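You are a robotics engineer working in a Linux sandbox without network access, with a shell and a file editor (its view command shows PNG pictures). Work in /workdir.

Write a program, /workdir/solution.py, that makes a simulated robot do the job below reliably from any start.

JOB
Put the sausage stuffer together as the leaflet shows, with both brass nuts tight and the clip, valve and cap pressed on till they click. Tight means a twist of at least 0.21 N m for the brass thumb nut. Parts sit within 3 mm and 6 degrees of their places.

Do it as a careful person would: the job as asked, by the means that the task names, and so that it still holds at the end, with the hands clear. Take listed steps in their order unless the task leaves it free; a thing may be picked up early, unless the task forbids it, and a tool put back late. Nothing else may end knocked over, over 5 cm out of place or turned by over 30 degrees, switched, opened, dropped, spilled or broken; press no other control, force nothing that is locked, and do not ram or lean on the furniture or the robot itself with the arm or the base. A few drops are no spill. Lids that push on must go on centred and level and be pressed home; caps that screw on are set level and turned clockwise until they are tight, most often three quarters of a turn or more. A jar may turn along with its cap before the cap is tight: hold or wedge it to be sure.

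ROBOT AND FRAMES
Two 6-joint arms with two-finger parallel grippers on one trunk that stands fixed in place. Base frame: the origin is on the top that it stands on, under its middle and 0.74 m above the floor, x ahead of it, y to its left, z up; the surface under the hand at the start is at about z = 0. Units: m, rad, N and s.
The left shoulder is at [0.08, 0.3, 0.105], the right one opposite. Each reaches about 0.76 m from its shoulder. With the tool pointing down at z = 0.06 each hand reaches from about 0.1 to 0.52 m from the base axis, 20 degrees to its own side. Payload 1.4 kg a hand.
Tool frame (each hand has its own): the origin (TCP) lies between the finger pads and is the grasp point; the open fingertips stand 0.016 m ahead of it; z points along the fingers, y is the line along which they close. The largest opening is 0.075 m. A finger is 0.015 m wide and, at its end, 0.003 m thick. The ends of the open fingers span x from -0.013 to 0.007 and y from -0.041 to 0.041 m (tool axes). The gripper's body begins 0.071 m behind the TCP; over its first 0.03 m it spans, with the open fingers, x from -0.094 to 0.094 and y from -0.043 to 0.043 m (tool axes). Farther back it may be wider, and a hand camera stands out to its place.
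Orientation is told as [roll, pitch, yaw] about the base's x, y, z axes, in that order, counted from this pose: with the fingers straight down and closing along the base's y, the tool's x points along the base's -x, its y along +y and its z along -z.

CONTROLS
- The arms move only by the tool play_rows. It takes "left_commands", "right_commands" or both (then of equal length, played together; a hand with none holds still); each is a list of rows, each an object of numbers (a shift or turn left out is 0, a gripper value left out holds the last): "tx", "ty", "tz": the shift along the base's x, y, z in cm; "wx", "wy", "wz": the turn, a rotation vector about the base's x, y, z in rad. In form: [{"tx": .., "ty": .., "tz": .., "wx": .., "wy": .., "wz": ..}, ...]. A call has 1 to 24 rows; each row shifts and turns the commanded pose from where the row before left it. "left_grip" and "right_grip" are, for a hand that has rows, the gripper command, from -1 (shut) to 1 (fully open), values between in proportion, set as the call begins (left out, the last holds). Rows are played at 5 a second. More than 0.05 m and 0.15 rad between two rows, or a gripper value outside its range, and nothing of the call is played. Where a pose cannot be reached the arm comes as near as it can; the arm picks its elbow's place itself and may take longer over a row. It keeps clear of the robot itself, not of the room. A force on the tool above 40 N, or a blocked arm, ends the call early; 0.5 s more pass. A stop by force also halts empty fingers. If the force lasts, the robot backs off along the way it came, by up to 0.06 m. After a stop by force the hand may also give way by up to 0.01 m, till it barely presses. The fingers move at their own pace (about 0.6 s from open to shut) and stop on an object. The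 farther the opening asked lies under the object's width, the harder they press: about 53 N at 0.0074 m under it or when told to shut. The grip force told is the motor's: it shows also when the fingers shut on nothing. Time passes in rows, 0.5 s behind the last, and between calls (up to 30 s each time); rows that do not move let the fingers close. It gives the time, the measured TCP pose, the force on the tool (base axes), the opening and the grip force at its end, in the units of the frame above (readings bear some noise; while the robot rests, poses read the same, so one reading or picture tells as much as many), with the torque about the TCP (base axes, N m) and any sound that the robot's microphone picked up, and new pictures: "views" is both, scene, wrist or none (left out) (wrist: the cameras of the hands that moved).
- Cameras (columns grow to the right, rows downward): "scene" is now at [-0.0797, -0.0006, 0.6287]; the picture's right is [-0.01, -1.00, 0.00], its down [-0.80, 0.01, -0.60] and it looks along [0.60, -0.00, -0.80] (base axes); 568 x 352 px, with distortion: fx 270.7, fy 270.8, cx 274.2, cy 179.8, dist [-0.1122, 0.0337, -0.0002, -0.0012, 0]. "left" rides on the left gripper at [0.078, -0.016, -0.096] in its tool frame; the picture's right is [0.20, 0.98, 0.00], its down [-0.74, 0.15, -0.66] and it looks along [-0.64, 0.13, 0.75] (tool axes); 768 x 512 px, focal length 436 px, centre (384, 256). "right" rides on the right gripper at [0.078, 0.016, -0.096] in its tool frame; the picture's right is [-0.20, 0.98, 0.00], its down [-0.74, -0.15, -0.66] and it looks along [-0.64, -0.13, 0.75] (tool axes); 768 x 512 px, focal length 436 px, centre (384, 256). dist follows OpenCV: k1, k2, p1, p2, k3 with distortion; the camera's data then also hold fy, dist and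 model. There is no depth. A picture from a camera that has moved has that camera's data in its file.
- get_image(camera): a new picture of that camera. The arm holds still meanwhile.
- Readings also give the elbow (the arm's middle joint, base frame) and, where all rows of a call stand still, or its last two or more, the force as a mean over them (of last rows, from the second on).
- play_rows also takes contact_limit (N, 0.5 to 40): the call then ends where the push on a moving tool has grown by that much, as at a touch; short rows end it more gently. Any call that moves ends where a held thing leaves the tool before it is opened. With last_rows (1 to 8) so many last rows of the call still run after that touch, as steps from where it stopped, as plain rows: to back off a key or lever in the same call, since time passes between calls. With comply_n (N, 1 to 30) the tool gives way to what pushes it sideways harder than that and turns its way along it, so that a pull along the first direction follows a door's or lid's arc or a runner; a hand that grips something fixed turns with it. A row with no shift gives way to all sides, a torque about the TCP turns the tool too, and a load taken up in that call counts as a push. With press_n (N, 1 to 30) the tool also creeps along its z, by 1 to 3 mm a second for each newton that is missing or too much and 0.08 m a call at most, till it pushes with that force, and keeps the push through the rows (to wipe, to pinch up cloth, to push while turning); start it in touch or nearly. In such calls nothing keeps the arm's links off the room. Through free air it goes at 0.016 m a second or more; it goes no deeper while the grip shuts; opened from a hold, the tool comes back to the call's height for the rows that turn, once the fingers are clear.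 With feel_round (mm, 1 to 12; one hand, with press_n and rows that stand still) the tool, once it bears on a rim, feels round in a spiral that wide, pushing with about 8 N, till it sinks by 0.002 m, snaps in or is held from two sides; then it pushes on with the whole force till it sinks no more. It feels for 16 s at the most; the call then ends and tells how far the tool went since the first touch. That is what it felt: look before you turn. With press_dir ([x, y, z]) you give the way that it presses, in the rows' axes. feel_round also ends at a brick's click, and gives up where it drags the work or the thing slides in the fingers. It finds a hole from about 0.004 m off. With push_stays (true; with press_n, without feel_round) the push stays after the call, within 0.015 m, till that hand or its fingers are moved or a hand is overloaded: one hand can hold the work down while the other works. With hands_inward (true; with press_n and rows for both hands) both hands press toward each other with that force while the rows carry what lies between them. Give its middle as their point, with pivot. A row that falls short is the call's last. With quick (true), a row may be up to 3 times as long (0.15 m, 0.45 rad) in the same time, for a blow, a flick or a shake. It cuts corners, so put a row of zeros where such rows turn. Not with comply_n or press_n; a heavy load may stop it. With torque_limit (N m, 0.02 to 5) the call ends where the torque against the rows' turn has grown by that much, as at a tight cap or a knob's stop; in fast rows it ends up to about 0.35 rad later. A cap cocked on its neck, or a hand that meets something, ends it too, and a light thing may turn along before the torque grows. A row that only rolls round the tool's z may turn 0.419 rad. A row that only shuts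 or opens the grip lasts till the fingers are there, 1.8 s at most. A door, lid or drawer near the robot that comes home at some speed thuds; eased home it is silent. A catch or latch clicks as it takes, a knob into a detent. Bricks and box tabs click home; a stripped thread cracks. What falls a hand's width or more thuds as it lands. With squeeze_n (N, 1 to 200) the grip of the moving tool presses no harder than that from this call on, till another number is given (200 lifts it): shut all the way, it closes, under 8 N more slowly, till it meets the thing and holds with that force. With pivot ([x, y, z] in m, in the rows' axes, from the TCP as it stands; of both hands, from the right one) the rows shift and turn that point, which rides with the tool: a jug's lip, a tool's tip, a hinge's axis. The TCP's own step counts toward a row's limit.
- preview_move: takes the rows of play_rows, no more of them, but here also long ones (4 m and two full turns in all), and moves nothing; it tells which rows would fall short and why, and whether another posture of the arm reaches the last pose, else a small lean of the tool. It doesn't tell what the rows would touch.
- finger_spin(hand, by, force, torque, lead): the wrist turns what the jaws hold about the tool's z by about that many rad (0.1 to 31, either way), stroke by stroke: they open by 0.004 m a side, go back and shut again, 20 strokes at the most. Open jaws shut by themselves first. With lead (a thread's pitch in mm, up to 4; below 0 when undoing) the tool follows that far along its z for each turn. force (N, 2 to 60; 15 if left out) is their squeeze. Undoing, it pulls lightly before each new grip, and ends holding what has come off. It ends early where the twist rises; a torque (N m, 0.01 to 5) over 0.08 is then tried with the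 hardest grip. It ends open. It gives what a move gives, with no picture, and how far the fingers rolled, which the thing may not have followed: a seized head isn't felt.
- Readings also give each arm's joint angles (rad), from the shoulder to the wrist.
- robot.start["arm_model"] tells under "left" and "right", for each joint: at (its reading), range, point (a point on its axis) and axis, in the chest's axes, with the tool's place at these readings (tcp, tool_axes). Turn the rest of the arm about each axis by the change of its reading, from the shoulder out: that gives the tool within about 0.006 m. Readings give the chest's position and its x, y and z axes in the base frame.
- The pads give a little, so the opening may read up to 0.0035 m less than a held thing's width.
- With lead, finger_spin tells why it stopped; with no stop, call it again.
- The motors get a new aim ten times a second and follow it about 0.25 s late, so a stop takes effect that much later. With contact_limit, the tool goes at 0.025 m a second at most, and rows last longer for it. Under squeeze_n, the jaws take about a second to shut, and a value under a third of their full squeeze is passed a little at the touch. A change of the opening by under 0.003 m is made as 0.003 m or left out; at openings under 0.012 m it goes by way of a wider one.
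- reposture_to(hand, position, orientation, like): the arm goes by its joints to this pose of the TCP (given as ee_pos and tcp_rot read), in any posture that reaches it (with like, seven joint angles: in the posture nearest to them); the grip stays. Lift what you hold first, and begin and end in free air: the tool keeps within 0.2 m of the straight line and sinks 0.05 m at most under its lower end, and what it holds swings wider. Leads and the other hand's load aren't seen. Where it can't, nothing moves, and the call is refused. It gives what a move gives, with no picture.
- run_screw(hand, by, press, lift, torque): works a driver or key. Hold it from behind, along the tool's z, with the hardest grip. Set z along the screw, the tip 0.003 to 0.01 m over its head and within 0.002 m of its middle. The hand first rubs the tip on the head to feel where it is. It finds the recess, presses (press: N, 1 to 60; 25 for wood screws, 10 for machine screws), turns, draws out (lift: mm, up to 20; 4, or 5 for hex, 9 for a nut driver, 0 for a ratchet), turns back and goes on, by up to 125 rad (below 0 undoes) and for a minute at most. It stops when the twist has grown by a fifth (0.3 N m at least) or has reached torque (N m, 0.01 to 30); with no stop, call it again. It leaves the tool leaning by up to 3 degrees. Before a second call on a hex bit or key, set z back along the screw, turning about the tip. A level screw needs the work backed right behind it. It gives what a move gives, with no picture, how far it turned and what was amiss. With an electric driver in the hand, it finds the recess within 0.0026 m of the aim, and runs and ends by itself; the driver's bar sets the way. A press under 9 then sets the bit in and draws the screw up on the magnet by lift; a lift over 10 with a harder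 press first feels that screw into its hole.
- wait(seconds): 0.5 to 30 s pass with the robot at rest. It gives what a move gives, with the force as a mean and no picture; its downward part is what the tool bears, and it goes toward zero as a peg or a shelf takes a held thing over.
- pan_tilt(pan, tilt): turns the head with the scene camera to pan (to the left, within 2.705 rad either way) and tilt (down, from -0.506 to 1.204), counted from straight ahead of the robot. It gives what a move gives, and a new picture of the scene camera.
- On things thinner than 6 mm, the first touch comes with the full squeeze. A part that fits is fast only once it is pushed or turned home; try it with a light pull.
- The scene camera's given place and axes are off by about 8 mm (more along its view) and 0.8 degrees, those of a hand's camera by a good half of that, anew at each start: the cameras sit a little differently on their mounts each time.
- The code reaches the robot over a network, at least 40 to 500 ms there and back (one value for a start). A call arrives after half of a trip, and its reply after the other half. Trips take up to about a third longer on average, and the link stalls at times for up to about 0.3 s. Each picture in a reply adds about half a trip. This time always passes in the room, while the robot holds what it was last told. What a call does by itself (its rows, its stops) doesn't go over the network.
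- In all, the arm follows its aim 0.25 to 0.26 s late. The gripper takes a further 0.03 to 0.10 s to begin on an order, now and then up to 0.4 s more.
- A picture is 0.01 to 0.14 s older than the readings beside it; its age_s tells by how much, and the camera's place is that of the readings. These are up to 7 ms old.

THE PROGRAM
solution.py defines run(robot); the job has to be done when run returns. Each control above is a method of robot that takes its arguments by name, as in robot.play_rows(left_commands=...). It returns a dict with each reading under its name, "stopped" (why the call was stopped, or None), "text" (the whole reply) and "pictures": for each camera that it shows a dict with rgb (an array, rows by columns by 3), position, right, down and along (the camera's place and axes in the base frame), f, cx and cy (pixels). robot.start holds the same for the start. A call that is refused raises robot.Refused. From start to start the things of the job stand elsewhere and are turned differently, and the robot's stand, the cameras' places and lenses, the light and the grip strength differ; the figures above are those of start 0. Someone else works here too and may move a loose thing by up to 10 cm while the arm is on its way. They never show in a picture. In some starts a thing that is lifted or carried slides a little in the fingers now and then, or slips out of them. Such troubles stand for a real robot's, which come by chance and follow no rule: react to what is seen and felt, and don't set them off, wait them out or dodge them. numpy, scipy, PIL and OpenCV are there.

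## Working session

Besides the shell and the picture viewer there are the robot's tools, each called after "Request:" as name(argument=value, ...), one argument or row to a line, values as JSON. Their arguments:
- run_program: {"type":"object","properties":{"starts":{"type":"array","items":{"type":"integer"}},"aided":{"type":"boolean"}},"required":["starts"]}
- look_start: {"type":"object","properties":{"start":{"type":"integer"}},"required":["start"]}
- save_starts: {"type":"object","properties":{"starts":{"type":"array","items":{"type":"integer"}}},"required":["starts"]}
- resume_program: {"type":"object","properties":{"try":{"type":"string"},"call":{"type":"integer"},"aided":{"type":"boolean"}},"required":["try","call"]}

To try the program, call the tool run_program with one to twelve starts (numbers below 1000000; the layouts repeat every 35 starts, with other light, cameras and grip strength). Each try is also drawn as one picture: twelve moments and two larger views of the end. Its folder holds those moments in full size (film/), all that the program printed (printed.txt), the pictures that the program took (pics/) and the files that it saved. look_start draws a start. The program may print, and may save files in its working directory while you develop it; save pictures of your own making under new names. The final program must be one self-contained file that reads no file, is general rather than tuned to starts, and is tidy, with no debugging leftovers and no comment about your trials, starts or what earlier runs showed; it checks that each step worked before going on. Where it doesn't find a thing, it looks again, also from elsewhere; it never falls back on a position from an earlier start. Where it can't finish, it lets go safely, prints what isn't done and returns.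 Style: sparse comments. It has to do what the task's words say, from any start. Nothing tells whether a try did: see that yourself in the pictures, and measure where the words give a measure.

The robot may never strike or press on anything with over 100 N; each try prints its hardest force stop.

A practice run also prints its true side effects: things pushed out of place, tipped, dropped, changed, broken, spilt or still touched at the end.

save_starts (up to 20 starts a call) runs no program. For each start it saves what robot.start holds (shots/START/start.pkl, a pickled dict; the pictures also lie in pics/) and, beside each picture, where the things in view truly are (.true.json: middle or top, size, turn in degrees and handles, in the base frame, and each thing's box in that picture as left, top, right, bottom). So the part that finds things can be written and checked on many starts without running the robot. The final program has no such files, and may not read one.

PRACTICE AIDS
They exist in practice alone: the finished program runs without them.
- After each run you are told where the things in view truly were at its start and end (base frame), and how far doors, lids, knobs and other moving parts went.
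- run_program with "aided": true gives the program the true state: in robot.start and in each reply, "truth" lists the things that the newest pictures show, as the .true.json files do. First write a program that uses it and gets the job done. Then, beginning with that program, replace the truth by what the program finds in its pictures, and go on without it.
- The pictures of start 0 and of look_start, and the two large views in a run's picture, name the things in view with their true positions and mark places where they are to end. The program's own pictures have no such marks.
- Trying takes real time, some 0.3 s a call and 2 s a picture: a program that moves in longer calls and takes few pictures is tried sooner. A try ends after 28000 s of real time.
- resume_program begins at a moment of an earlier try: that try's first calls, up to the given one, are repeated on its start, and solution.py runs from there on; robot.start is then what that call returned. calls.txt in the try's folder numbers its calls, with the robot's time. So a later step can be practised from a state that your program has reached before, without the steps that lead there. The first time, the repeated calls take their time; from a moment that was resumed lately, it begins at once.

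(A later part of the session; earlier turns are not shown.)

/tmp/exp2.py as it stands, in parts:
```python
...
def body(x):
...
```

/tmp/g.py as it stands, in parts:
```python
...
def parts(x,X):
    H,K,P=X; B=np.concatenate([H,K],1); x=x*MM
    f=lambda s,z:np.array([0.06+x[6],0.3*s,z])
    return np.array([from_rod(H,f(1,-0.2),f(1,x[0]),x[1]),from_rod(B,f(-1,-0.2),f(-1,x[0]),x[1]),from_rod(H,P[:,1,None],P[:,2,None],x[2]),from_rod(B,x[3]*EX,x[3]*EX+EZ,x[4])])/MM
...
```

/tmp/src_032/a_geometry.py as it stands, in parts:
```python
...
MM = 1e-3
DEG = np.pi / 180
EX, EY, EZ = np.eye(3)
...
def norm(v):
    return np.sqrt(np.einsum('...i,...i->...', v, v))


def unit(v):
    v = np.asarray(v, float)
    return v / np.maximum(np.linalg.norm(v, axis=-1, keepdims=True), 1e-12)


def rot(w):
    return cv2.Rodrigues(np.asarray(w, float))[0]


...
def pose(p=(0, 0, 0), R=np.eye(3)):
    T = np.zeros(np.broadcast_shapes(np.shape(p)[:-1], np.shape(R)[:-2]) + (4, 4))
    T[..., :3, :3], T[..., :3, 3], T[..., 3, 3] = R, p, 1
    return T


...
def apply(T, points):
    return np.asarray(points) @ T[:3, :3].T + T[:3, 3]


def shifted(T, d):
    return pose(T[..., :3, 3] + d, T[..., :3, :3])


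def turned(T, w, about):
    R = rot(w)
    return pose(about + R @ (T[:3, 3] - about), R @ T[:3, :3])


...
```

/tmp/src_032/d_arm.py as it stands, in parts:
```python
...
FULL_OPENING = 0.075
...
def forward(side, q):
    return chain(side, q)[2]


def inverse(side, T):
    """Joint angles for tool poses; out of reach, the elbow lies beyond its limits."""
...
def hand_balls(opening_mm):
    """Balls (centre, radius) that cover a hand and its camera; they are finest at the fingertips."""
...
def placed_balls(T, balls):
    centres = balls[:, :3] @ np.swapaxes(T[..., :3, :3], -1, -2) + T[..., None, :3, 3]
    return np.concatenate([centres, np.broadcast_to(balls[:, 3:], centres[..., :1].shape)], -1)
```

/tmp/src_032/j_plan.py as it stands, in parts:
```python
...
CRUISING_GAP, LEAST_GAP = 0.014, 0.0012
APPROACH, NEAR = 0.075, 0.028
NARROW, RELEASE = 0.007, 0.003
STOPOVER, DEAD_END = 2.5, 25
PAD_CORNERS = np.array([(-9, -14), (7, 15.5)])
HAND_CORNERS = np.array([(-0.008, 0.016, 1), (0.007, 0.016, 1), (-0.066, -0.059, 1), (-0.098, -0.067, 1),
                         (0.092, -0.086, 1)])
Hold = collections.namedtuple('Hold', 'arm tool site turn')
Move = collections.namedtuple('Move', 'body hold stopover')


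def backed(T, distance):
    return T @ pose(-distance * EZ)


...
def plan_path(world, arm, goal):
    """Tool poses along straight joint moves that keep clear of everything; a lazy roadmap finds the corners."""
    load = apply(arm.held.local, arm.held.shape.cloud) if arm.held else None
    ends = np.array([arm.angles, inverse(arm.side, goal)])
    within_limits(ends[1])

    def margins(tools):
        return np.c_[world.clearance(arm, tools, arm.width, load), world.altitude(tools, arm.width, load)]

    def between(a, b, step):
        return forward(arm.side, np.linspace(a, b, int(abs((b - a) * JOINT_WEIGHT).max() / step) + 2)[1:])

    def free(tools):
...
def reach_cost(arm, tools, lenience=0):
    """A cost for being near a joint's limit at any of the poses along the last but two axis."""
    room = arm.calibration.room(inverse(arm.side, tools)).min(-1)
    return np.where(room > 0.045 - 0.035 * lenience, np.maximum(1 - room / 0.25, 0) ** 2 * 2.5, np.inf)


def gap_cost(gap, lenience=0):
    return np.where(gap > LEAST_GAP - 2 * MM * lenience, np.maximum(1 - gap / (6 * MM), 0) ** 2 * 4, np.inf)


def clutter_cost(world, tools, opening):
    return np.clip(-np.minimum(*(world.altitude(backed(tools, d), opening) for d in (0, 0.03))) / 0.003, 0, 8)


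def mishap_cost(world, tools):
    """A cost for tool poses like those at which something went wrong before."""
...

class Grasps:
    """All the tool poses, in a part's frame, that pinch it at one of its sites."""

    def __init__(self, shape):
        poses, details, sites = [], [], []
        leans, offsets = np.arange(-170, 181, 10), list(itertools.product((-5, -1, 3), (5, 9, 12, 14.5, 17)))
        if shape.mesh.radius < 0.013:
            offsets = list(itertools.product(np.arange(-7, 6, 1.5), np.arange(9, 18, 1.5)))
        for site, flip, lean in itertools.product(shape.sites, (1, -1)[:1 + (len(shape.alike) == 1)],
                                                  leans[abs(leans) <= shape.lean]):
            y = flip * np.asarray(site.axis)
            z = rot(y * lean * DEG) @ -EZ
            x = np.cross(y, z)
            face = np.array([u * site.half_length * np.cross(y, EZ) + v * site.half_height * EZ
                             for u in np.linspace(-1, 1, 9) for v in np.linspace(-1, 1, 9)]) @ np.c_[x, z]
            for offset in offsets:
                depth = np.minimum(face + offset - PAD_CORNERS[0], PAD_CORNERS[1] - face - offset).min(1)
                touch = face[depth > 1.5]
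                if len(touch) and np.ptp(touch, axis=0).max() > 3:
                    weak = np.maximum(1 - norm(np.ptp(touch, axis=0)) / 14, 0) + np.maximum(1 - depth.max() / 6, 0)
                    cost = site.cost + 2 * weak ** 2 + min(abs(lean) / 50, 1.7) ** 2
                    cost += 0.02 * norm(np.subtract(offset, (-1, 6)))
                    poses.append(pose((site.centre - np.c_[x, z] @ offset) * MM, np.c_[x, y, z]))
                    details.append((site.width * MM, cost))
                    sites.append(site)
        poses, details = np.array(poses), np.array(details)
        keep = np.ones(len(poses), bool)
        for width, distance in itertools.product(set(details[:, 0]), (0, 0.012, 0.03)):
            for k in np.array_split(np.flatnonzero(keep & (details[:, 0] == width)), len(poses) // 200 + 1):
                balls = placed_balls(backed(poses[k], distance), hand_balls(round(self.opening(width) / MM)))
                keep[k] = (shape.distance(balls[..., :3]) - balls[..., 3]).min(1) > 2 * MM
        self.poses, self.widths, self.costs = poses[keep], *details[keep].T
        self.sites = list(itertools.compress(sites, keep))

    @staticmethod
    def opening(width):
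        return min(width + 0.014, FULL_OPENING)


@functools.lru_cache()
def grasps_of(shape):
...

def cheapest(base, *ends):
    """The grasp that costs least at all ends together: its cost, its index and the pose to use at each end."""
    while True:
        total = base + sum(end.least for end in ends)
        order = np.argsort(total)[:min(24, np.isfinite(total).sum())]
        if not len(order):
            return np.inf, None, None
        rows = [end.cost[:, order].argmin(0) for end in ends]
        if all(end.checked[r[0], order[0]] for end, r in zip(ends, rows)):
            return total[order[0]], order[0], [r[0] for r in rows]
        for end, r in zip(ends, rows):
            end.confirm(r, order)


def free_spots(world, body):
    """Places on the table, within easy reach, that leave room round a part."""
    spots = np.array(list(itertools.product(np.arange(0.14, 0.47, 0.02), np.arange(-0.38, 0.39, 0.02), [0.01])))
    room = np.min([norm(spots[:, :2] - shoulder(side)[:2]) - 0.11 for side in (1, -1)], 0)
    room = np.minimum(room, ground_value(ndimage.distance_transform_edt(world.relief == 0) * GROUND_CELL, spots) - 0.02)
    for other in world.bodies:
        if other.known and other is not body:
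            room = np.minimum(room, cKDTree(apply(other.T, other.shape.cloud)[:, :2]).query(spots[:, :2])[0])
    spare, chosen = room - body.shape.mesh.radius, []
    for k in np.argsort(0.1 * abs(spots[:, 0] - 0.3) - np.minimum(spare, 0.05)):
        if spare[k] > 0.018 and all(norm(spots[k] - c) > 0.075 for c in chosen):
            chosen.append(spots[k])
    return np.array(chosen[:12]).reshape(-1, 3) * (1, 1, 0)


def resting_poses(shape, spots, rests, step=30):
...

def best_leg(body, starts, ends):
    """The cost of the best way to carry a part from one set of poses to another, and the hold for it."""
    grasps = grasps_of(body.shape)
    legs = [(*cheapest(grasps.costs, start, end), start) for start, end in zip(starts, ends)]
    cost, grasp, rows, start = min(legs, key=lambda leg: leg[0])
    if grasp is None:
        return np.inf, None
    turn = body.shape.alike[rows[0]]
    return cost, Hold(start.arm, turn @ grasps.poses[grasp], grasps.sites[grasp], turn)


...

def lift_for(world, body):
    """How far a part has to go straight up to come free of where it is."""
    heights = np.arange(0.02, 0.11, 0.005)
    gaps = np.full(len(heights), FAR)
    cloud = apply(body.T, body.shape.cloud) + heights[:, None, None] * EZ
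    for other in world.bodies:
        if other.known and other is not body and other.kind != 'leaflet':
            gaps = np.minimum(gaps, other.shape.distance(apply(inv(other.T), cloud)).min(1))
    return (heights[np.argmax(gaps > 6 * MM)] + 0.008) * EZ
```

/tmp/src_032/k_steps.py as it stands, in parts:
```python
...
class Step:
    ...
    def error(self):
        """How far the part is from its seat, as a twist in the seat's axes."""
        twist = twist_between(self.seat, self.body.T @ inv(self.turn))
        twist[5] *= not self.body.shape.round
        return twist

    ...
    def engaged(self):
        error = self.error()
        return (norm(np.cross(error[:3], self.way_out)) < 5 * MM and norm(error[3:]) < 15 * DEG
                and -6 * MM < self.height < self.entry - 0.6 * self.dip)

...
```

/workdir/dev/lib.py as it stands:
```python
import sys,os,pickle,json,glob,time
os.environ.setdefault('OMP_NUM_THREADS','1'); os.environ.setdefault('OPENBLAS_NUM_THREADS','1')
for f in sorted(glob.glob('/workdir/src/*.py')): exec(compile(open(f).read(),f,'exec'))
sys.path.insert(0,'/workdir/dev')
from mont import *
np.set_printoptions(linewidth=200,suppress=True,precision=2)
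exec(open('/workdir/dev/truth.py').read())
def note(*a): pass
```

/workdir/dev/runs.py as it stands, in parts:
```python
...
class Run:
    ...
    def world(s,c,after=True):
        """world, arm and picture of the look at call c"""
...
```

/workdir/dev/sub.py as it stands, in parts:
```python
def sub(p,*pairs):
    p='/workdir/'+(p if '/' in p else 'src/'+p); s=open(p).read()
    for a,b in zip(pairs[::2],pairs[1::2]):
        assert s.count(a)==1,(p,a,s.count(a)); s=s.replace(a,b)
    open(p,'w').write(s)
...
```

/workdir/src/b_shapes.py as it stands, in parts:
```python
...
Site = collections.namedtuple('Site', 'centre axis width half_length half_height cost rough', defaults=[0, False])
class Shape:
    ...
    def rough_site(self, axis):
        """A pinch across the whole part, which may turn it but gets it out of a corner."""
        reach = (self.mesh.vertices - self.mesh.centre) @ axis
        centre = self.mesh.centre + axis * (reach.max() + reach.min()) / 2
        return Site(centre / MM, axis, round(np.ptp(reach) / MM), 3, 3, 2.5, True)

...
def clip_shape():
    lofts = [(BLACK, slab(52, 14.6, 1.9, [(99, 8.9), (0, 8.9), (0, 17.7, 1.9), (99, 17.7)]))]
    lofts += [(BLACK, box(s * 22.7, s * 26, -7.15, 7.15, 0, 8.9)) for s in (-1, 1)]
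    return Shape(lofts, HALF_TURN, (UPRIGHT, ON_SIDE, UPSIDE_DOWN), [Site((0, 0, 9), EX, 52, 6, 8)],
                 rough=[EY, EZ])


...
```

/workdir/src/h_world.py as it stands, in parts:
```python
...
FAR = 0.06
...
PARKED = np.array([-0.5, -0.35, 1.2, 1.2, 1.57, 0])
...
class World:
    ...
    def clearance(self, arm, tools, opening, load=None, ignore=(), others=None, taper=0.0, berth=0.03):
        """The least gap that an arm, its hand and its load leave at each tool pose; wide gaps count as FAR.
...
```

```bash
cd /workdir; cat dev/hooks.py dev/runs.py; cat src/e_filter.py
```

```text
# ================================================================ dev hooks
import pickle, resource, time, traceback, base64, zlib, io
np.set_printoptions(linewidth=220, suppress=True, precision=2)
DEV = dict(calls=0, log=[], looks=[], out=None, time=0, world=None)


def note(*items):
    if DEV.get('held') is not None:
        return DEV['held'].append(items)
    text = []
    if items[0] == 'rivals' and not items[2]:
        return
    if items[0] == 'candidate':
        items = ('      cand', items[1].kind, items[2], 'shown', items[3], 'apart', items[4], apply(items[5].camera.T @ items[2].T, items[1].shape.mesh.centre) / MM)
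    for x in items:
        if isinstance(x, np.ndarray) and x.shape == (6,):
            x = '[%.1f %.1f %.1f | %.1f %.1f %.1f]' % (*x[:3] / MM, *x[3:] / DEG)
        elif isinstance(x, (float, np.floating)):
            x = '%.2f' % x
        text.append(str(x))
    if DEV['out']:
        DEV['out'].write('#%d %.0fs %s\n' % (DEV['calls'], DEV['time'], ' '.join(text)))
        DEV['out'].flush()


class Recorder:
    def __init__(self, robot):
        self.robot, self.start, self.Refused = robot, robot.start, robot.Refused
        if CONFIG.get('state'):
            left, right = robot.get_image(camera='left'), robot.get_image(camera='right')
            self.start = dict(robot.start, pictures={**left['pictures'], **right['pictures']})
        self.keep('start', {}, self.start)

    def keep(self, name, kw, reply):
        slim = dict(reply)
        slim['pictures'] = {k: {a: b for a, b in v.items() if a != 'rgb'} for k, v in reply.get('pictures', {}).items()}
        DEV['log'].append((DEV['calls'], name, kw, slim))
        things = reply.get('truth') or []
        for t in things['things'] if isinstance(things, dict) else things:
            DEV.setdefault('truth', {})[t['name'], t['centre'][0] > 0 and 'nut' in t['name'] and tuple(np.round(t['centre'], 2))] = t
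        DEV['time'], DEV['reply'] = reply.get('time_s', DEV['time']), reply

    def __getattr__(self, name):
        def call(**kw):
            reply = getattr(self.robot, name)(**kw)
            DEV['calls'] += 1
            self.keep(name, kw, reply)
            odd = [t for t in reply["text"].splitlines() if not t.startswith(("stops so far", 'left_', 'right_', 'left joi', 'right joi', 'time_s', 'chest', 'head', 'every row', 'stops so far'))]
            if odd and name != 'get_image':
                note('   reply:', re.sub('; the commanded pose now[^/]*', '', ' / '.join(odd))[:300])
            return reply
        return call


def snapshot(world):
    state = dict(P=world.belief.P, calls=DEV['calls'], relief=world.relief, head=world.head.local, arms=[], bodies=[],
                 grids=(world.unseen.astype(np.float16), world.clutter.astype(np.float16), world.paper), more=[(b.rivals, b.sights[:1] + b.sights[1:][-30:], b.ghosts, b.origin) for b in world.bodies])
    owners = [a.calibration for a in world.arms] + world.bodies
    for a in world.arms:
        state['arms'].append((a.calibration.values, a.calibration.q, a.calibration.slack, a.camera.local, a.aim, a.bias,
                              a.table_tone, a.doubt, world.bodies.index(a.held) if a.held else None,
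                              getattr(a, 'grasped', None)))
    for b in world.bodies:
        state['bodies'].append((b.local, owners.index(b.parent) if b.parent else None, b.known, b.fitted))
    return pickle.loads(pickle.dumps(state))


def checkpoint(world, name):
    pickle.dump(snapshot(world), open('state_%04d_%s.pkl' % (DEV['calls'], name.replace(' ', '_')), 'wb'))


_look = World.look
world_relief = lambda w: w.relief


def _logged_look(self, arm, *focus):
    before = snapshot(self)
    found = _look(self, arm, *focus)
    before['P'], before['relief'], before['grids'] = before['P'].astype(np.float32), world_relief(self), None
    DEV['looks'].append((DEV['calls'], arm.name, [self.bodies.index(b) for b in focus], before,
                         dict(snapshot(self), P=None, grids=None, relief=before['relief']), [a.width for a in self.arms]))
    return found


World.look = _logged_look


def restore(world, state):
    owners = [a.calibration for a in world.arms] + world.bodies
    world.belief.P, world.relief, world.head.local, DEV['calls'] = state['P'], state.get('relief', world.relief), state['head'], state['calls']
    for a, s in zip(world.arms, state['arms']):
        (a.calibration.values, a.calibration.q, a.calibration.slack, a.camera.local, a.aim, a.bias, a.table_tone,
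         a.doubt, held, a.grasped) = s
        a.calibration.cached = None
        a.held = None if held is None else world.bodies[held]
    for b, (b.local, parent, b.known, b.fitted) in zip(world.bodies, state['bodies']):
        b.parent = None if parent is None else owners[parent]
    if state.get('grids'):
        world.unseen, world.clutter, world.paper = state['grids'][0].astype(float), state['grids'][1].astype(float), state['grids'][2]
    for b, more in zip(world.bodies, state.get('more', [([], [EX, EY], [], None)] * 20)):
        b.rivals, b.sights, b.ghosts, b.origin = [list(m) for m in more[:3]] + [more[3]]


_measure = World.measure
Sighting.__str__ = lambda s: 'sup %.2f col %.2f len %d sur %.1f' % (s.support, s.colour, s.length, s.surprise)


def _logged_measure(self, picture, camera, body, in_focus):
    before, DEV['held'] = body.T, []
    try:
        there = _measure(self, picture, camera, body, in_focus)
    finally:
        held, DEV['held'] = DEV['held'], None
    for items in held:
        if items[-1] or not there:
            note(*items[:3], 'LOOSE' if items[3] else '', twist_between(before, body.T) if there else '')
    return there


World.measure = _logged_measure


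_do_step, _run, _survey = do_step, run, survey


def do_step(world, step):
    if step.body.fitted:
        return
    checkpoint(world, step.name)
    if step.name == CONFIG.get('stop'):
        raise KeyboardInterrupt
    note('=====', step.name)
    _do_step(world, step)


def survey(world):
    DEV['world'] = world
    if CONFIG.get('state'):
        restore(world, pickle.loads(zlib.decompress(base64.b64decode(CONFIG['state']))))
        DEV['calls'] += 2
    else:
        _survey(world)
        DEV['survey'] = 'survey %.0fs %d views' % (DEV['time'], len(DEV['looks']))
        report = []
        for b in world.bodies:
            ts = [t for t in DEV.get('truth', {}).values() if TN.get(t['name']) == b.kind]
            if not b.known:
                report.append(b.kind + ':NONE')
            elif ts:
                t = min(ts, key=lambda t: norm(b.middle - t['centre']))
                Ts = truth_poses(t)[1]
                d, a = norm(b.middle - apply(Ts[0], b.shape.mesh.centre)) / MM, min(b.shape.angle_between(b.T, T) for T in Ts) / DEG
                note('found', b.kind, b.middle / MM, d, a, len(b.rivals), not b.doubtful)
                if d > (14 if b.kind != 'leaflet' else 40) or a > (6 if len(Ts) == 1 else 20) or b.doubtful:
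                    report.append('%s:%.0fmm/%.0fdeg/r%d' % (b.kind, d, a, len(b.rivals)))
        print(DEV['survey'], *report)
    for step in leaflet_steps(world):
        if step.name in CONFIG.get('skip', ()):
            step.body.fitted = True


def run(robot):
    DEV['out'] = open('log.txt', 'w')
    t0 = time.time()
    try:
        _run(Recorder(robot))
    except KeyboardInterrupt:
        pass
    except Exception:
        note(traceback.format_exc())
        print(traceback.format_exc().splitlines()[-1])
    print('calls', DEV['calls'], 'robot %.0fs real %.0fs cpu %.0fs' % (DEV['time'], time.time() - t0, time.process_time()),
          'MB', resource.getrusage(0).ru_maxrss >> 10)
    checkpoint(DEV['world'], 'end')
    pickle.dump(DEV['log'], open('log.pkl', 'wb'))
    pickle.dump(DEV['looks'], open('looks.pkl', 'wb'))
exec(open('/workdir/dev/lib.py').read())
_h=open('/workdir/dev/hooks.py').read(); DEV={}
exec(_h[_h.index('def restore'):_h.index('_measure = World')])
def rundir(n):
    if '.' in n: return '/workdir/runs/%03d_start%s'%(int(n.split('.')[0]),n.split('.')[1])
    return glob.glob('/workdir/runs/%s*'%n)[0]
class Run:
    class Refused(Exception): pass
    def __init__(s,n):
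        s.d=rundir(n); s.log=pickle.load(open(s.d+'/log.pkl','rb')); s.k=0
        files=sorted(glob.glob(s.d+'/pics/*.png'),key=lambda f:int(os.path.basename(f).split('_')[0])); s.files={}
        by={}
        for f in files: by.setdefault(os.path.basename(f)[:-4].split('_')[1],[]).append((f,json.load(open(f[:-4]+'.json'))))
        for c,name,kw,r in s.log:
            for cam,p in r['pictures'].items():
                while by.get(cam):
                    f,j=by[cam].pop(0)
                    if abs(np.array(j['position'])-p['position']).max()<1e-6 and abs(np.array(j['along'])-p['along']).max()<1e-6: s.files[c,cam]=f; break
        s.byc={c:(name,kw,r) for c,name,kw,r in s.log}
        s.start=s.reply(0)
        if not s.start['pictures']: s.start['pictures']=pickle.load(open('/workdir/shots/0/start.pkl','rb'))['pictures']
        if os.path.exists(s.d+'/looks.pkl'): s.looks={l[0]:l for l in pickle.load(open(s.d+'/looks.pkl','rb'))}
    def reply(s,c):
        r=dict(s.byc[c][2]); r['pictures']={cam:dict(p,rgb=cv2.imread(s.files[c,cam])[...,::-1]) for cam,p in r['pictures'].items()}; return r
    def __getattr__(s,name):
        if name not in ('play_rows','get_image','pan_tilt','wait'): raise AttributeError(name)
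        def call(**kw):
            s.k+=1; assert s.log[s.k][1]==name,(s.k,name); return s.reply(s.log[s.k][0])
        return call
    def world(s,c,after=True):
        """world, arm and picture of the look at call c"""
        _,name,focus,st0,st1,widths=s.looks[c]; w=World(s)
        restore(w,pickle.loads(pickle.dumps(dict(st1 if after else st0,P=st0['P'].astype(float)))))
        for a,x in zip(w.arms,widths): a.width=x
        arm=w.arms[name=='right']; pic=Picture(s.reply(c)['pictures'][name],arm.table_tone)
        if not arm.held: pic.blank(pic.silhouette(hand_mesh(arm.gap_mm),inv(arm.camera.local)))
        w.focus=[w.bodies[i] for i in focus]
        return w,arm,pic
    def overlay(s,c,kinds=None,size=(700,470),full=False,plain=False,gain=1.3):
        w,arm,pic=s.world(c); V=inv(arm.camera.T)
        bs=[b for b in w.bodies if b.known and (b.kind in kinds if kinds else full or b in w.focus)]
        items=[(b.shape.mesh,V@b.T) for b in bs]; bl=w.blockers(arm.camera.T)
        box=(0,0,*pic.size) if full else None
        if not full:
            px=Edges(pic,*items[0],[]).pixels if not kinds else np.concatenate([Edges(pic,m,T,[]).pixels for b,(m,T) in zip(bs,items) if b.kind==kinds[0]])
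            if not kinds: px=Edges(pic,w.focus[0].shape.mesh,V@w.focus[0].T,[]).pixels
            box=(*(px.min(0)-25),*(px.max(0)+25)) if len(px) else None
        return show(pic,[] if plain else items,size,gain,False,bl,box)
def state(n,name='end',width=None):
    R=Run(n); w=World(R); restore(w,pickle.load(open(glob.glob(R.d+'/state_*%s.pkl'%name)[0],'rb')))
    c=int(os.path.basename(glob.glob(R.d+'/state_*%s.pkl'%name)[0]).split('_')[1])
    for k in range(c,-1,-1):
        if k in R.byc and 'left_width' in R.byc[k][2]: break
    for a in w.arms: a.width=R.byc[k][2][a.name+'_width']
    return R,w


# ---------------------------------------------------------------- what is believed about the world

STATES = 190


class Guess:
    """A pose, with the derivative of its twist by the errors that the filter tracks."""

    def __init__(self, T, J=None):
        self.T, self.J = T, np.zeros((6, STATES)) if J is None else J

    def __matmul__(self, other):
        other = other if isinstance(other, Guess) else Guess(other)
        return Guess(self.T @ other.T, adjoint(inv(other.T)) @ self.J + other.J)

    def inverse(self):
        return Guess(inv(self.T), -adjoint(self.T) @ self.J)


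class Filter:
    """One Kalman filter over the arms' calibration and all poses."""

    def __init__(self):
        self.P, self.members, self.used = np.zeros((STATES, STATES)), [], 0

    def enrol(self, member, covariance):
        member.slot = slice(self.used, self.used + len(covariance))
        self.P[member.slot, member.slot] = covariance
        self.members.append(member)
        self.used = member.slot.stop

    def covariance(self, guess):
        return guess.J @ self.P @ guess.J.T

    def remap(self, slot, rows, noise):
        F = np.eye(STATES)
        F[slot] = rows
        self.P = F @ self.P @ F.T
        self.P[slot, slot] += noise

    def absorb(self, guess, information, pull):
        """Takes in a measurement of a guess's twist, given in information form."""
        cross = self.P @ guess.J.T
        gain = cross @ inv(np.eye(6) + information @ guess.J @ cross)
        self.P -= gain @ information @ cross.T
        self.P = (self.P + self.P.T) / 2
        step = gain @ pull
        for member in self.members:
            member.correct(step[member.slot])

    def tie(self, guess, T, covariance):
        information = inv(covariance)
        self.absorb(guess, information, information @ twist_between(guess.T, T))


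class Node:
    """An uncertain pose relative to a parent, or to the base frame."""

    def __init__(self, belief, T, covariance, parent=None):
        self.belief, self.local, self.parent = belief, T, parent
        belief.enrol(self, covariance)

    def correct(self, step):
        self.local = self.local @ nudge(step)

    def guess(self):
        own = Guess(self.local)
        own.J[:, self.slot] = np.eye(6)
        return self.parent.guess() @ own if self.parent else own

    @property
    def T(self):
        return self.parent.T @ self.local if self.parent else self.local

    def loosen(self, covariance):
        self.belief.P[self.slot, self.slot] += covariance

    def put(self, guess, covariance, parent=None):
        relative = parent.guess().inverse() @ guess if parent else guess
        self.belief.remap(self.slot, relative.J, covariance)
        self.local, self.parent = relative.T, parent

    def rides_on(self, other):
        return self is other or (isinstance(self.parent, Node) and self.parent.rides_on(other)) or self.parent is other


class Calibration:
    """How an arm's true tool pose differs from its readings."""

    OFFSET, PLAY, SAG, BACKLASH, BUILD = slice(0, 6), slice(6, 12), slice(12, 18), slice(18, 24), slice(24, 36)
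    PLAY_SIGMA = np.array([0.06, 0.07, 0.09, 0.12, 0.12, 0.15]) * DEG

    def __init__(self, belief, side, q):
        self.belief, self.side, self.q, self.slack, self.cached = belief, side, q, np.zeros(6), None
        self.values = np.r_[np.zeros(12), 0, 0.05, 0.3, 0.15, 0, 0, 0.08, 0.05, 0.03, 0.02, 0.07, 0.08, np.zeros(12)]
        self.values *= DEG
        belief.enrol(self, np.diag(np.r_[
            np.array([0.6, 0.6, 1.5, 2.2, 2.2, 2.2]) * DEG, self.PLAY_SIGMA,
            np.array([0, 0.05, 0.3, 0.25, 0.3, 0, 0.04, 0.04, 0.04, 0.04, 0.04, 0.04]) * DEG,
            np.array([3, 3, 2, 1.5, 1.5, 1.5, 1.5, 1.5]) * MM, np.array([0.3, 0.3, 0.4, 0.4]) * DEG] ** 2))

    def correct(self, step):
        self.values += step
        self.cached = None

    def slack_at(self, q):
        return np.clip(self.slack + (q - self.q) / (0.1 * DEG), -1, 1)

    def moved_to(self, q):
        self.shake(np.exp(-abs(q - self.q) / 0.3 - norm(q - self.q) / 1.5))
        self.slack, self.q = self.slack_at(q), q

    def shake(self, kept):
        """Forgets part of the joints' play, which changes as they move or take a load."""
        slot = slice(self.slot.start + self.PLAY.start, self.slot.start + self.PLAY.stop)
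        kept = np.broadcast_to(kept, 6)
        self.belief.remap(slot, np.eye(STATES)[slot] * kept[:, None], np.diag(self.PLAY_SIGMA ** 2 * (1 - kept ** 2)))
        self.values[self.PLAY] *= kept
        self.cached = None

    def bend(self):
        """Allows for the joints giving way while the tool bears on something."""
        slot = slice(self.slot.start + self.PLAY.start, self.slot.start + self.PLAY.stop)
        self.belief.P[slot, slot] += np.diag((2 * self.PLAY_SIGMA) ** 2)

    def evaluate(self, q):
        x, slack = self.values, self.slack_at(q)
        load = gravity_torques(*chain(self.side, q)[:2])
        points, axes, T = chain(self.side, q + x[self.OFFSET] + x[self.PLAY] + x[self.SAG] * load
                                - x[self.BACKLASH] * slack)
        shifts = [EX, EY, EZ, *unit(np.diff(points[1:4], axis=0)), *T[:3, :3].T]
        hinges = [*zip(points, axes), (points[0], EX), (points[0], EY), (points[5], T[:3, 0]), (points[5], T[:3, 1])]
        twists = adjoint(inv(T)) @ np.array([np.r_[np.cross(p, a), a] for p, a in hinges]
                                            + [np.r_[d, 0, 0, 0] for d in shifts]).T
        joints, build = twists[:, :6], np.c_[twists[:, 10:], twists[:, 6:10]]
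        guess = Guess(T @ nudge(build @ x[self.BUILD]))
        guess.J[:, self.slot] = np.c_[joints, joints, joints * load, -joints * slack, build]
        return guess

    def guess(self):
        self.cached = self.cached or self.evaluate(self.q)
        return self.cached

    @property
    def T(self):
        return self.guess().T

    def reading_for(self, T):
        wanted, q = inverse(self.side, T), self.q
        for _ in range(4):
            q = q + wanted - inverse(self.side, self.evaluate(q).T)
        return q

    def room(self, q):
        """How far true joint angles are from the nearest limit."""
        q = q - self.values[self.OFFSET]
        return np.minimum(q - LOW - STRETCH, HIGH - q).min(-1)
```

```bash
cd /workdir; cat dev/sub.py dev/lib.py; grep -h "MB" runs/032_*/printed.txt
cat > /tmp/e1.py <<'EOF'
import sys; sys.path.insert(0,'dev')
from sub import *
sub('src/b_shapes.py',
"""        return Site(centre / MM, axis, round(np.ptp(reach) / MM), 3, 3, 2.5, True)""",
"""        return Site(centre / MM, axis, round(np.ptp(reach) / MM), 3, 3, 5 + 4 * abs(axis[0] * axis[2]), True)""",
"rough=[EY, EZ])", "rough=[EY, EZ, -EZ])")
between('src/j_plan.py','class Grasps:','def cheapest(','''class Grasps:
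    """All the tool poses, in a part's frame, that pinch it at one of its proper sites, or else its rough ones."""

    def __init__(self, shape, rough):
        poses, details, sites = [], [], []
        leans, offsets = np.arange(-170, 181, 10), list(itertools.product((-5, -1, 3), (5, 9, 12, 14.5, 17)))
        if rough:
            offsets = list(itertools.product((-5, -1, 3), (9, 12)))
        elif shape.mesh.radius < 0.013:
            offsets = list(itertools.product(np.arange(-7, 6, 1.5), np.arange(9, 18, 1.5)))
        for site, flip, lean in itertools.product(shape.rough_sites if rough else shape.sites,
                                                  (1, -1)[:1 + (len(shape.alike) == 1)],
                                                  leans[abs(leans) <= shape.lean]):
            y = flip * np.asarray(site.axis)
            along = unit(np.cross(y, EZ if abs(y[2]) < 0.99 else EX))
            up = np.cross(along, y)
            z = rot(y * lean * DEG) @ -up
            x = np.cross(y, z)
            face = np.array([u * site.half_length * along + v * site.half_height * up
                             for u in np.linspace(-1, 1, 9) for v in np.linspace(-1, 1, 9)]) @ np.c_[x, z]
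            for offset in offsets:
                depth = np.minimum(face + offset - PAD_CORNERS[0], PAD_CORNERS[1] - face - offset).min(1)
                touch = face[depth > 1.5]
                if len(touch) and np.ptp(touch, axis=0).max() > 3:
                    weak = np.maximum(1 - norm(np.ptp(touch, axis=0)) / 14, 0) + np.maximum(1 - depth.max() / 6, 0)
                    cost = site.cost + 2 * weak ** 2 + (0 if rough else min(abs(lean) / 50, 1.7) ** 2)
                    cost += 0.02 * norm(np.subtract(offset, (-1, 6)))
                    poses.append(pose((site.centre - np.c_[x, z] @ offset) * MM, np.c_[x, y, z]))
                    details.append((site.width * MM, cost))
                    sites.append(site)
        poses, details = np.array(poses), np.array(details)
        keep = np.ones(len(poses), bool)
        for width, distance in itertools.product(set(details[:, 0]), (0, 0.012, 0.03)):
            for k in np.array_split(np.flatnonzero(keep & (details[:, 0] == width)), len(poses) // 200 + 1):
                balls = placed_balls(backed(poses[k], distance), hand_balls(round(self.opening(width) / MM)))
                keep[k] = (shape.distance(balls[..., :3]) - balls[..., 3]).min(1) > 2 * MM
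        self.poses, self.widths, self.costs = poses[keep], *details[keep].T
        self.sites = list(itertools.compress(sites, keep))

    @staticmethod
    def opening(width):
        return min(width + 0.014, FULL_OPENING)


@functools.lru_cache()
def grasps_of(shape, rough):
    return Grasps(shape, rough)


class Holds:
    """What it costs to take or leave a part at some poses with each grasp; collisions are checked on demand."""

    def __init__(self, world, arm, body, grasps, parts, rise, picking, ignore=()):
        self.world, self.arm, self.grasps, self.rise, self.picking = world, arm, grasps, rise, picking
        self.lenience = arm.held is body
        self.backs, self.ignore = (0.012, 0.035, APPROACH) if picking else (0.012, 0.04), (body, *ignore)
        upward = np.einsum('pi,hij->phj', parts[:, 2, :3], grasps.poses[:, :3]) + parts[:, None, 2, 3:] * (0, 0, 0, 1)
        lowest = (upward[..., [0, 2, 3]] @ HAND_CORNERS.T).min(-1) - abs(upward[..., 1]) * (grasps.widths / 2 + 0.008)
        rows, columns = np.nonzero((upward[..., 2] < -0.15) & (lowest > LEAST_GAP - 3 * MM * self.lenience))
        tools, cost = parts[rows] @ grasps.poses[columns], np.full(lowest.shape, np.inf, np.float16)
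        stations = np.stack([tools, shifted(tools, rise), backed(tools, self.backs[-1])], 1)
        cost[rows, columns] = (reach_cost(arm, stations, self.lenience) + 0.5 * (1 + upward[rows, columns, 2])
                               + mishap_cost(world, tools))
        self.usable = np.union1d(np.flatnonzero(np.isfinite(cost).any(1)), [0])
        self.parts, self.cost, self.least = parts[self.usable], cost[self.usable], cost.min(0)
        self.checked = np.zeros(self.cost.shape, bool)

    def gaps(self, tools, width, opening):
        stations = [(backed(tools, d), opening) for d in (0, *self.backs)]
        stations += [(shifted(tools, t * self.rise), width) for t in (0.5, 1)]
        gap, parked = np.full(len(tools), FAR), [forward(-self.arm.side, PARKED)]
        credit, taper = (self.world.daring, 12) if self.picking else (0.7 * MM, 30)
        for poses, jaws in stations:
            left = gap > -2 * MM * self.lenience
            if left.any():
                gap[left] = np.minimum(gap[left], credit + self.world.clearance(
                    self.arm, poses[left], jaws, ignore=self.ignore, others=parked, taper=taper))
        return gap

    def confirm(self, rows, columns):
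        fresh, widths = ~self.checked[rows, columns], self.grasps.widths[columns]
        for width in set(widths[fresh]):
            k = fresh & (widths == width)
            tools = self.parts[rows[k]] @ self.grasps.poses[columns[k]]
            if self.picking:
                cost = gap_cost(self.gaps(tools, width, Grasps.opening(width)))
                tight = cost > 1.5
                cost[tight] = np.minimum(cost[tight], 1.5 + gap_cost(self.gaps(tools[tight], width, width + NARROW)))
            else:
                cost = gap_cost(self.gaps(tools, width, width + RELEASE), self.lenience)
            self.cost[rows[k], columns[k]] += cost + clutter_cost(self.world, tools, width)
        self.checked[rows, columns] = True
        self.least[columns] = self.cost[:, columns].min(0)


''')
between('src/j_plan.py','def cheapest(','def free_spots(','''def cheapest(*ends):
    """The grasp that costs least at all ends together: its cost, its index and the pose to use at the first end."""
    while True:
        total = ends[0].grasps.costs + sum(end.least for end in ends)
        order = np.argsort(total)[:min(24, np.isfinite(total).sum())]
        if not len(order):
            return np.inf, None, None
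        rows = [end.cost[:, order].argmin(0) for end in ends]
        if all(end.checked[r[0], order[0]] for end, r in zip(ends, rows)):
            return total[order[0]], order[0], ends[0].usable[rows[0][0]]
        for end, r in zip(ends, rows):
            end.confirm(r, order)


''')
between('src/j_plan.py','def best_leg(','def lift_for(','''def best_leg(body, *stations):
    """The cost of the best way to carry a part through some sets of poses, and the hold for it."""
    cost, grasp, row, start = min(((*cheapest(*ends), ends[0]) for ends in zip(*stations)), key=lambda leg: leg[0])
    if grasp is None:
        return np.inf, None
    turn = body.shape.alike[row % len(body.shape.alike)]
    return cost, Hold(start.arm, turn @ start.grasps.poses[grasp], start.grasps.sites[grasp], turn)


def all_alike(body, poses):
    return (poses.reshape(-1, 1, 4, 4) @ body.shape.alike).reshape(-1, 4, 4)


def holds_at(world, body, T, rise, picking, rough=False, ignore=()):
    grasps = grasps_of(body.shape, rough)
    return [Holds(world, arm, body, grasps, all_alike(body, T), rise, picking, ignore) for arm in world.arms]


def ways_to_leave(body, T):
    """The poses in which a part may be let go to end at a resting pose; a round one settles on its side by itself."""
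    if not body.shape.round or abs(T[2, 2]) > 0.9:
        return T[None]
    angles = dict(nut=(0, -10, 10), rod=(0, -15, 15, -30, 30)).get(body.kind, (0, -25, 25))
    poses = [turned(T, angle * DEG * np.cross(T[:3, 2], EZ), apply(T, body.shape.mesh.centre)) for angle in angles]
    return np.array([shifted(P, (1 * MM - apply(P, body.shape.mesh.vertices)[:, 2].min()) * EZ) for P in poses])


def plan_stopover(world, body, picks, seats=None, rival=(np.inf, None), rough=False):
    """The cheapest move to a free place on the table, counting the way on to the seats, unless a rival is cheaper."""
    shape, journeys = body.shape, []
    if STOPOVER + best_leg(body, picks)[0] + (min(best_leg(body, seats)[0], DEAD_END) if seats else 0) >= rival[0]:
        return rival
    for T in resting_poses(shape, free_spots(world, body), shape.rests if shape.round else shape.rests[:1]):
        ways, there = ways_to_leave(body, T), holds_at(world, body, T, 0.03 * EZ, True)
        leaving = holds_at(world, body, ways, 0.03 * EZ, False, rough) if len(ways) > 1 or rough else there
        journeys.append((ways, (picks, leaving), (there, seats or there)))

    def hope(journey):
        first, second = (min((a.grasps.costs + a.least + b.least).min() for a, b in zip(*leg)) for leg in journey[1:])
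        return STOPOVER + first + min(second, DEAD_END)

    (limit, move), hopes = rival, np.array([hope(journey) for journey in journeys])
    for _ in range(25):
        if not len(hopes) or hopes.min() >= limit:
            break
        k = hopes.argmin()
        ways, first, second = journeys[k]
        cost, hold = best_leg(body, *first)
        cost += STOPOVER + min(best_leg(body, *second)[0], DEAD_END)
        if cost < limit:
            limit, move = cost, Move(body, hold, ways)
        hopes = np.array([hope(journey) if old < limit else old for old, journey in zip(hopes, journeys)])
        hopes[k] = np.inf
    return limit, move


def picks_of(world, body, **options):
    return holds_at(world, body, body.T, lift_for(world, body), True, **options)


def plan_clearing(world, body):
    """A move that takes away a neighbour which keeps the fingers from a part."""
    loose = [other for other in world.known if other.shape.sites and not other.fitted and other is not body]
    loose.sort(key=lambda other: norm(other.middle - body.middle) - other.shape.mesh.radius)
    groups = [group for count in (1, 2) for group in itertools.combinations(loose[:4], count)]
    for group in sorted(groups, key=lambda group: world['rod'] in group):
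        for other in group if best_leg(body, picks_of(world, body, ignore=group))[1] else ():
            move = plan_stopover(world, other, picks_of(world, other))[1]
            if move:
                return move
    return None


def plan_move(world, body, seat, rise):
    """The next move toward seating a part: straight there, by way of the table, or clearing away a neighbour."""
    picks, seats = picks_of(world, body), holds_at(world, body, seat, rise, False)
    cost, hold = best_leg(body, picks, seats)
    cost, move = plan_stopover(world, body, picks, seats, (cost, hold and Move(body, hold, None)))
    clearing = None if best_leg(body, picks)[1] else plan_clearing(world, body)
    if body.shape.rough_sites and not clearing:
        move = plan_stopover(world, body, picks_of(world, body, rough=True), seats, (cost, move), rough=True)[1]
    return clearing or move


def plan_nudge(world, body, seat):
    """The move that takes a part which is part way in by a short way to its seat, if there is one."""
    hold = best_leg(body, holds_at(world, body, body.T, 0 * EZ, True), holds_at(world, body, seat, 0 * EZ, False))[1]
    return hold and Move(body, hold, None)


''')
sub('src/j_plan.py',
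"""Move = collections.namedtuple('Move', 'body hold stopover')
""","""Move = collections.namedtuple('Move', 'body hold stopover')
Grip = collections.namedtuple('Grip', 'poses widths costs')
""",
"""    load = apply(arm.held.local, arm.held.shape.cloud) if arm.held else None
    ends = np.array([arm.angles, inverse(arm.side, goal)])
""","""    load, ends = arm.load, np.array([arm.angles, inverse(arm.side, goal)])
""")
sub('src/g_motion.py',
"""    @property
    def empty(self):""","""    @property
    def load(self):
        return apply(self.held.local, self.held.shape.cloud) if self.held else None

    @property
    def empty(self):""")
sub('src/k_steps.py',
"""        error = self.error()
        return (norm(np.cross(error[:3], self.way_out)) < 5 * MM and norm(error[3:]) < 15 * DEG
""","""        error = self.error() * (1, 1, 1, 1, 1, self.body.kind != 'piston')
        return (norm(np.cross(error[:3], self.way_out)) < 5 * MM and norm(error[3:]) < 15 * DEG
""")
EOF
python3 /tmp/e1.py && echo ok
```

```text
def sub(p,*pairs):
    p='/workdir/'+(p if '/' in p else 'src/'+p); s=open(p).read()
    for a,b in zip(pairs[::2],pairs[1::2]):
        assert s.count(a)==1,(p,a,s.count(a)); s=s.replace(a,b)
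    open(p,'w').write(s)
def between(p,a,b,new):
    p='/workdir/'+(p if '/' in p else 'src/'+p); s=open(p).read(); i=s.index(a); j=s.index(b,i) if b else len(s)
    open(p,'w').write(s[:i]+new+s[j:])
import sys,os,pickle,json,glob,time
os.environ.setdefault('OMP_NUM_THREADS','1'); os.environ.setdefault('OPENBLAS_NUM_THREADS','1')
for f in sorted(glob.glob('/workdir/src/*.py')): exec(compile(open(f).read(),f,'exec'))
sys.path.insert(0,'/workdir/dev')
from mont import *
np.set_printoptions(linewidth=200,suppress=True,precision=2)
exec(open('/workdir/dev/truth.py').read())
def note(*a): pass
calls 943 robot 1885s real 3159s cpu 330s MB 480
calls 1501 robot 2642s real 4029s cpu 432s MB 485
calls 2079 robot 3485s real 4270s cpu 529s MB 478
calls 479 robot 946s real 1343s cpu 208s MB 369
calls 588 robot 1104s real 1602s cpu 230s MB 362
calls 1886 robot 3324s real 5785s cpu 517s MB 520
calls 658 robot 1116s real 1763s cpu 299s MB 497
calls 729 robot 1237s real 1862s cpu 296s MB 363
calls 1158 robot 2156s real 3420s cpu 327s MB 432
calls 1025 robot 2140s real 3478s cpu 296s MB 442
calls 1185 robot 2125s real 3726s cpu 349s MB 445
ok
```

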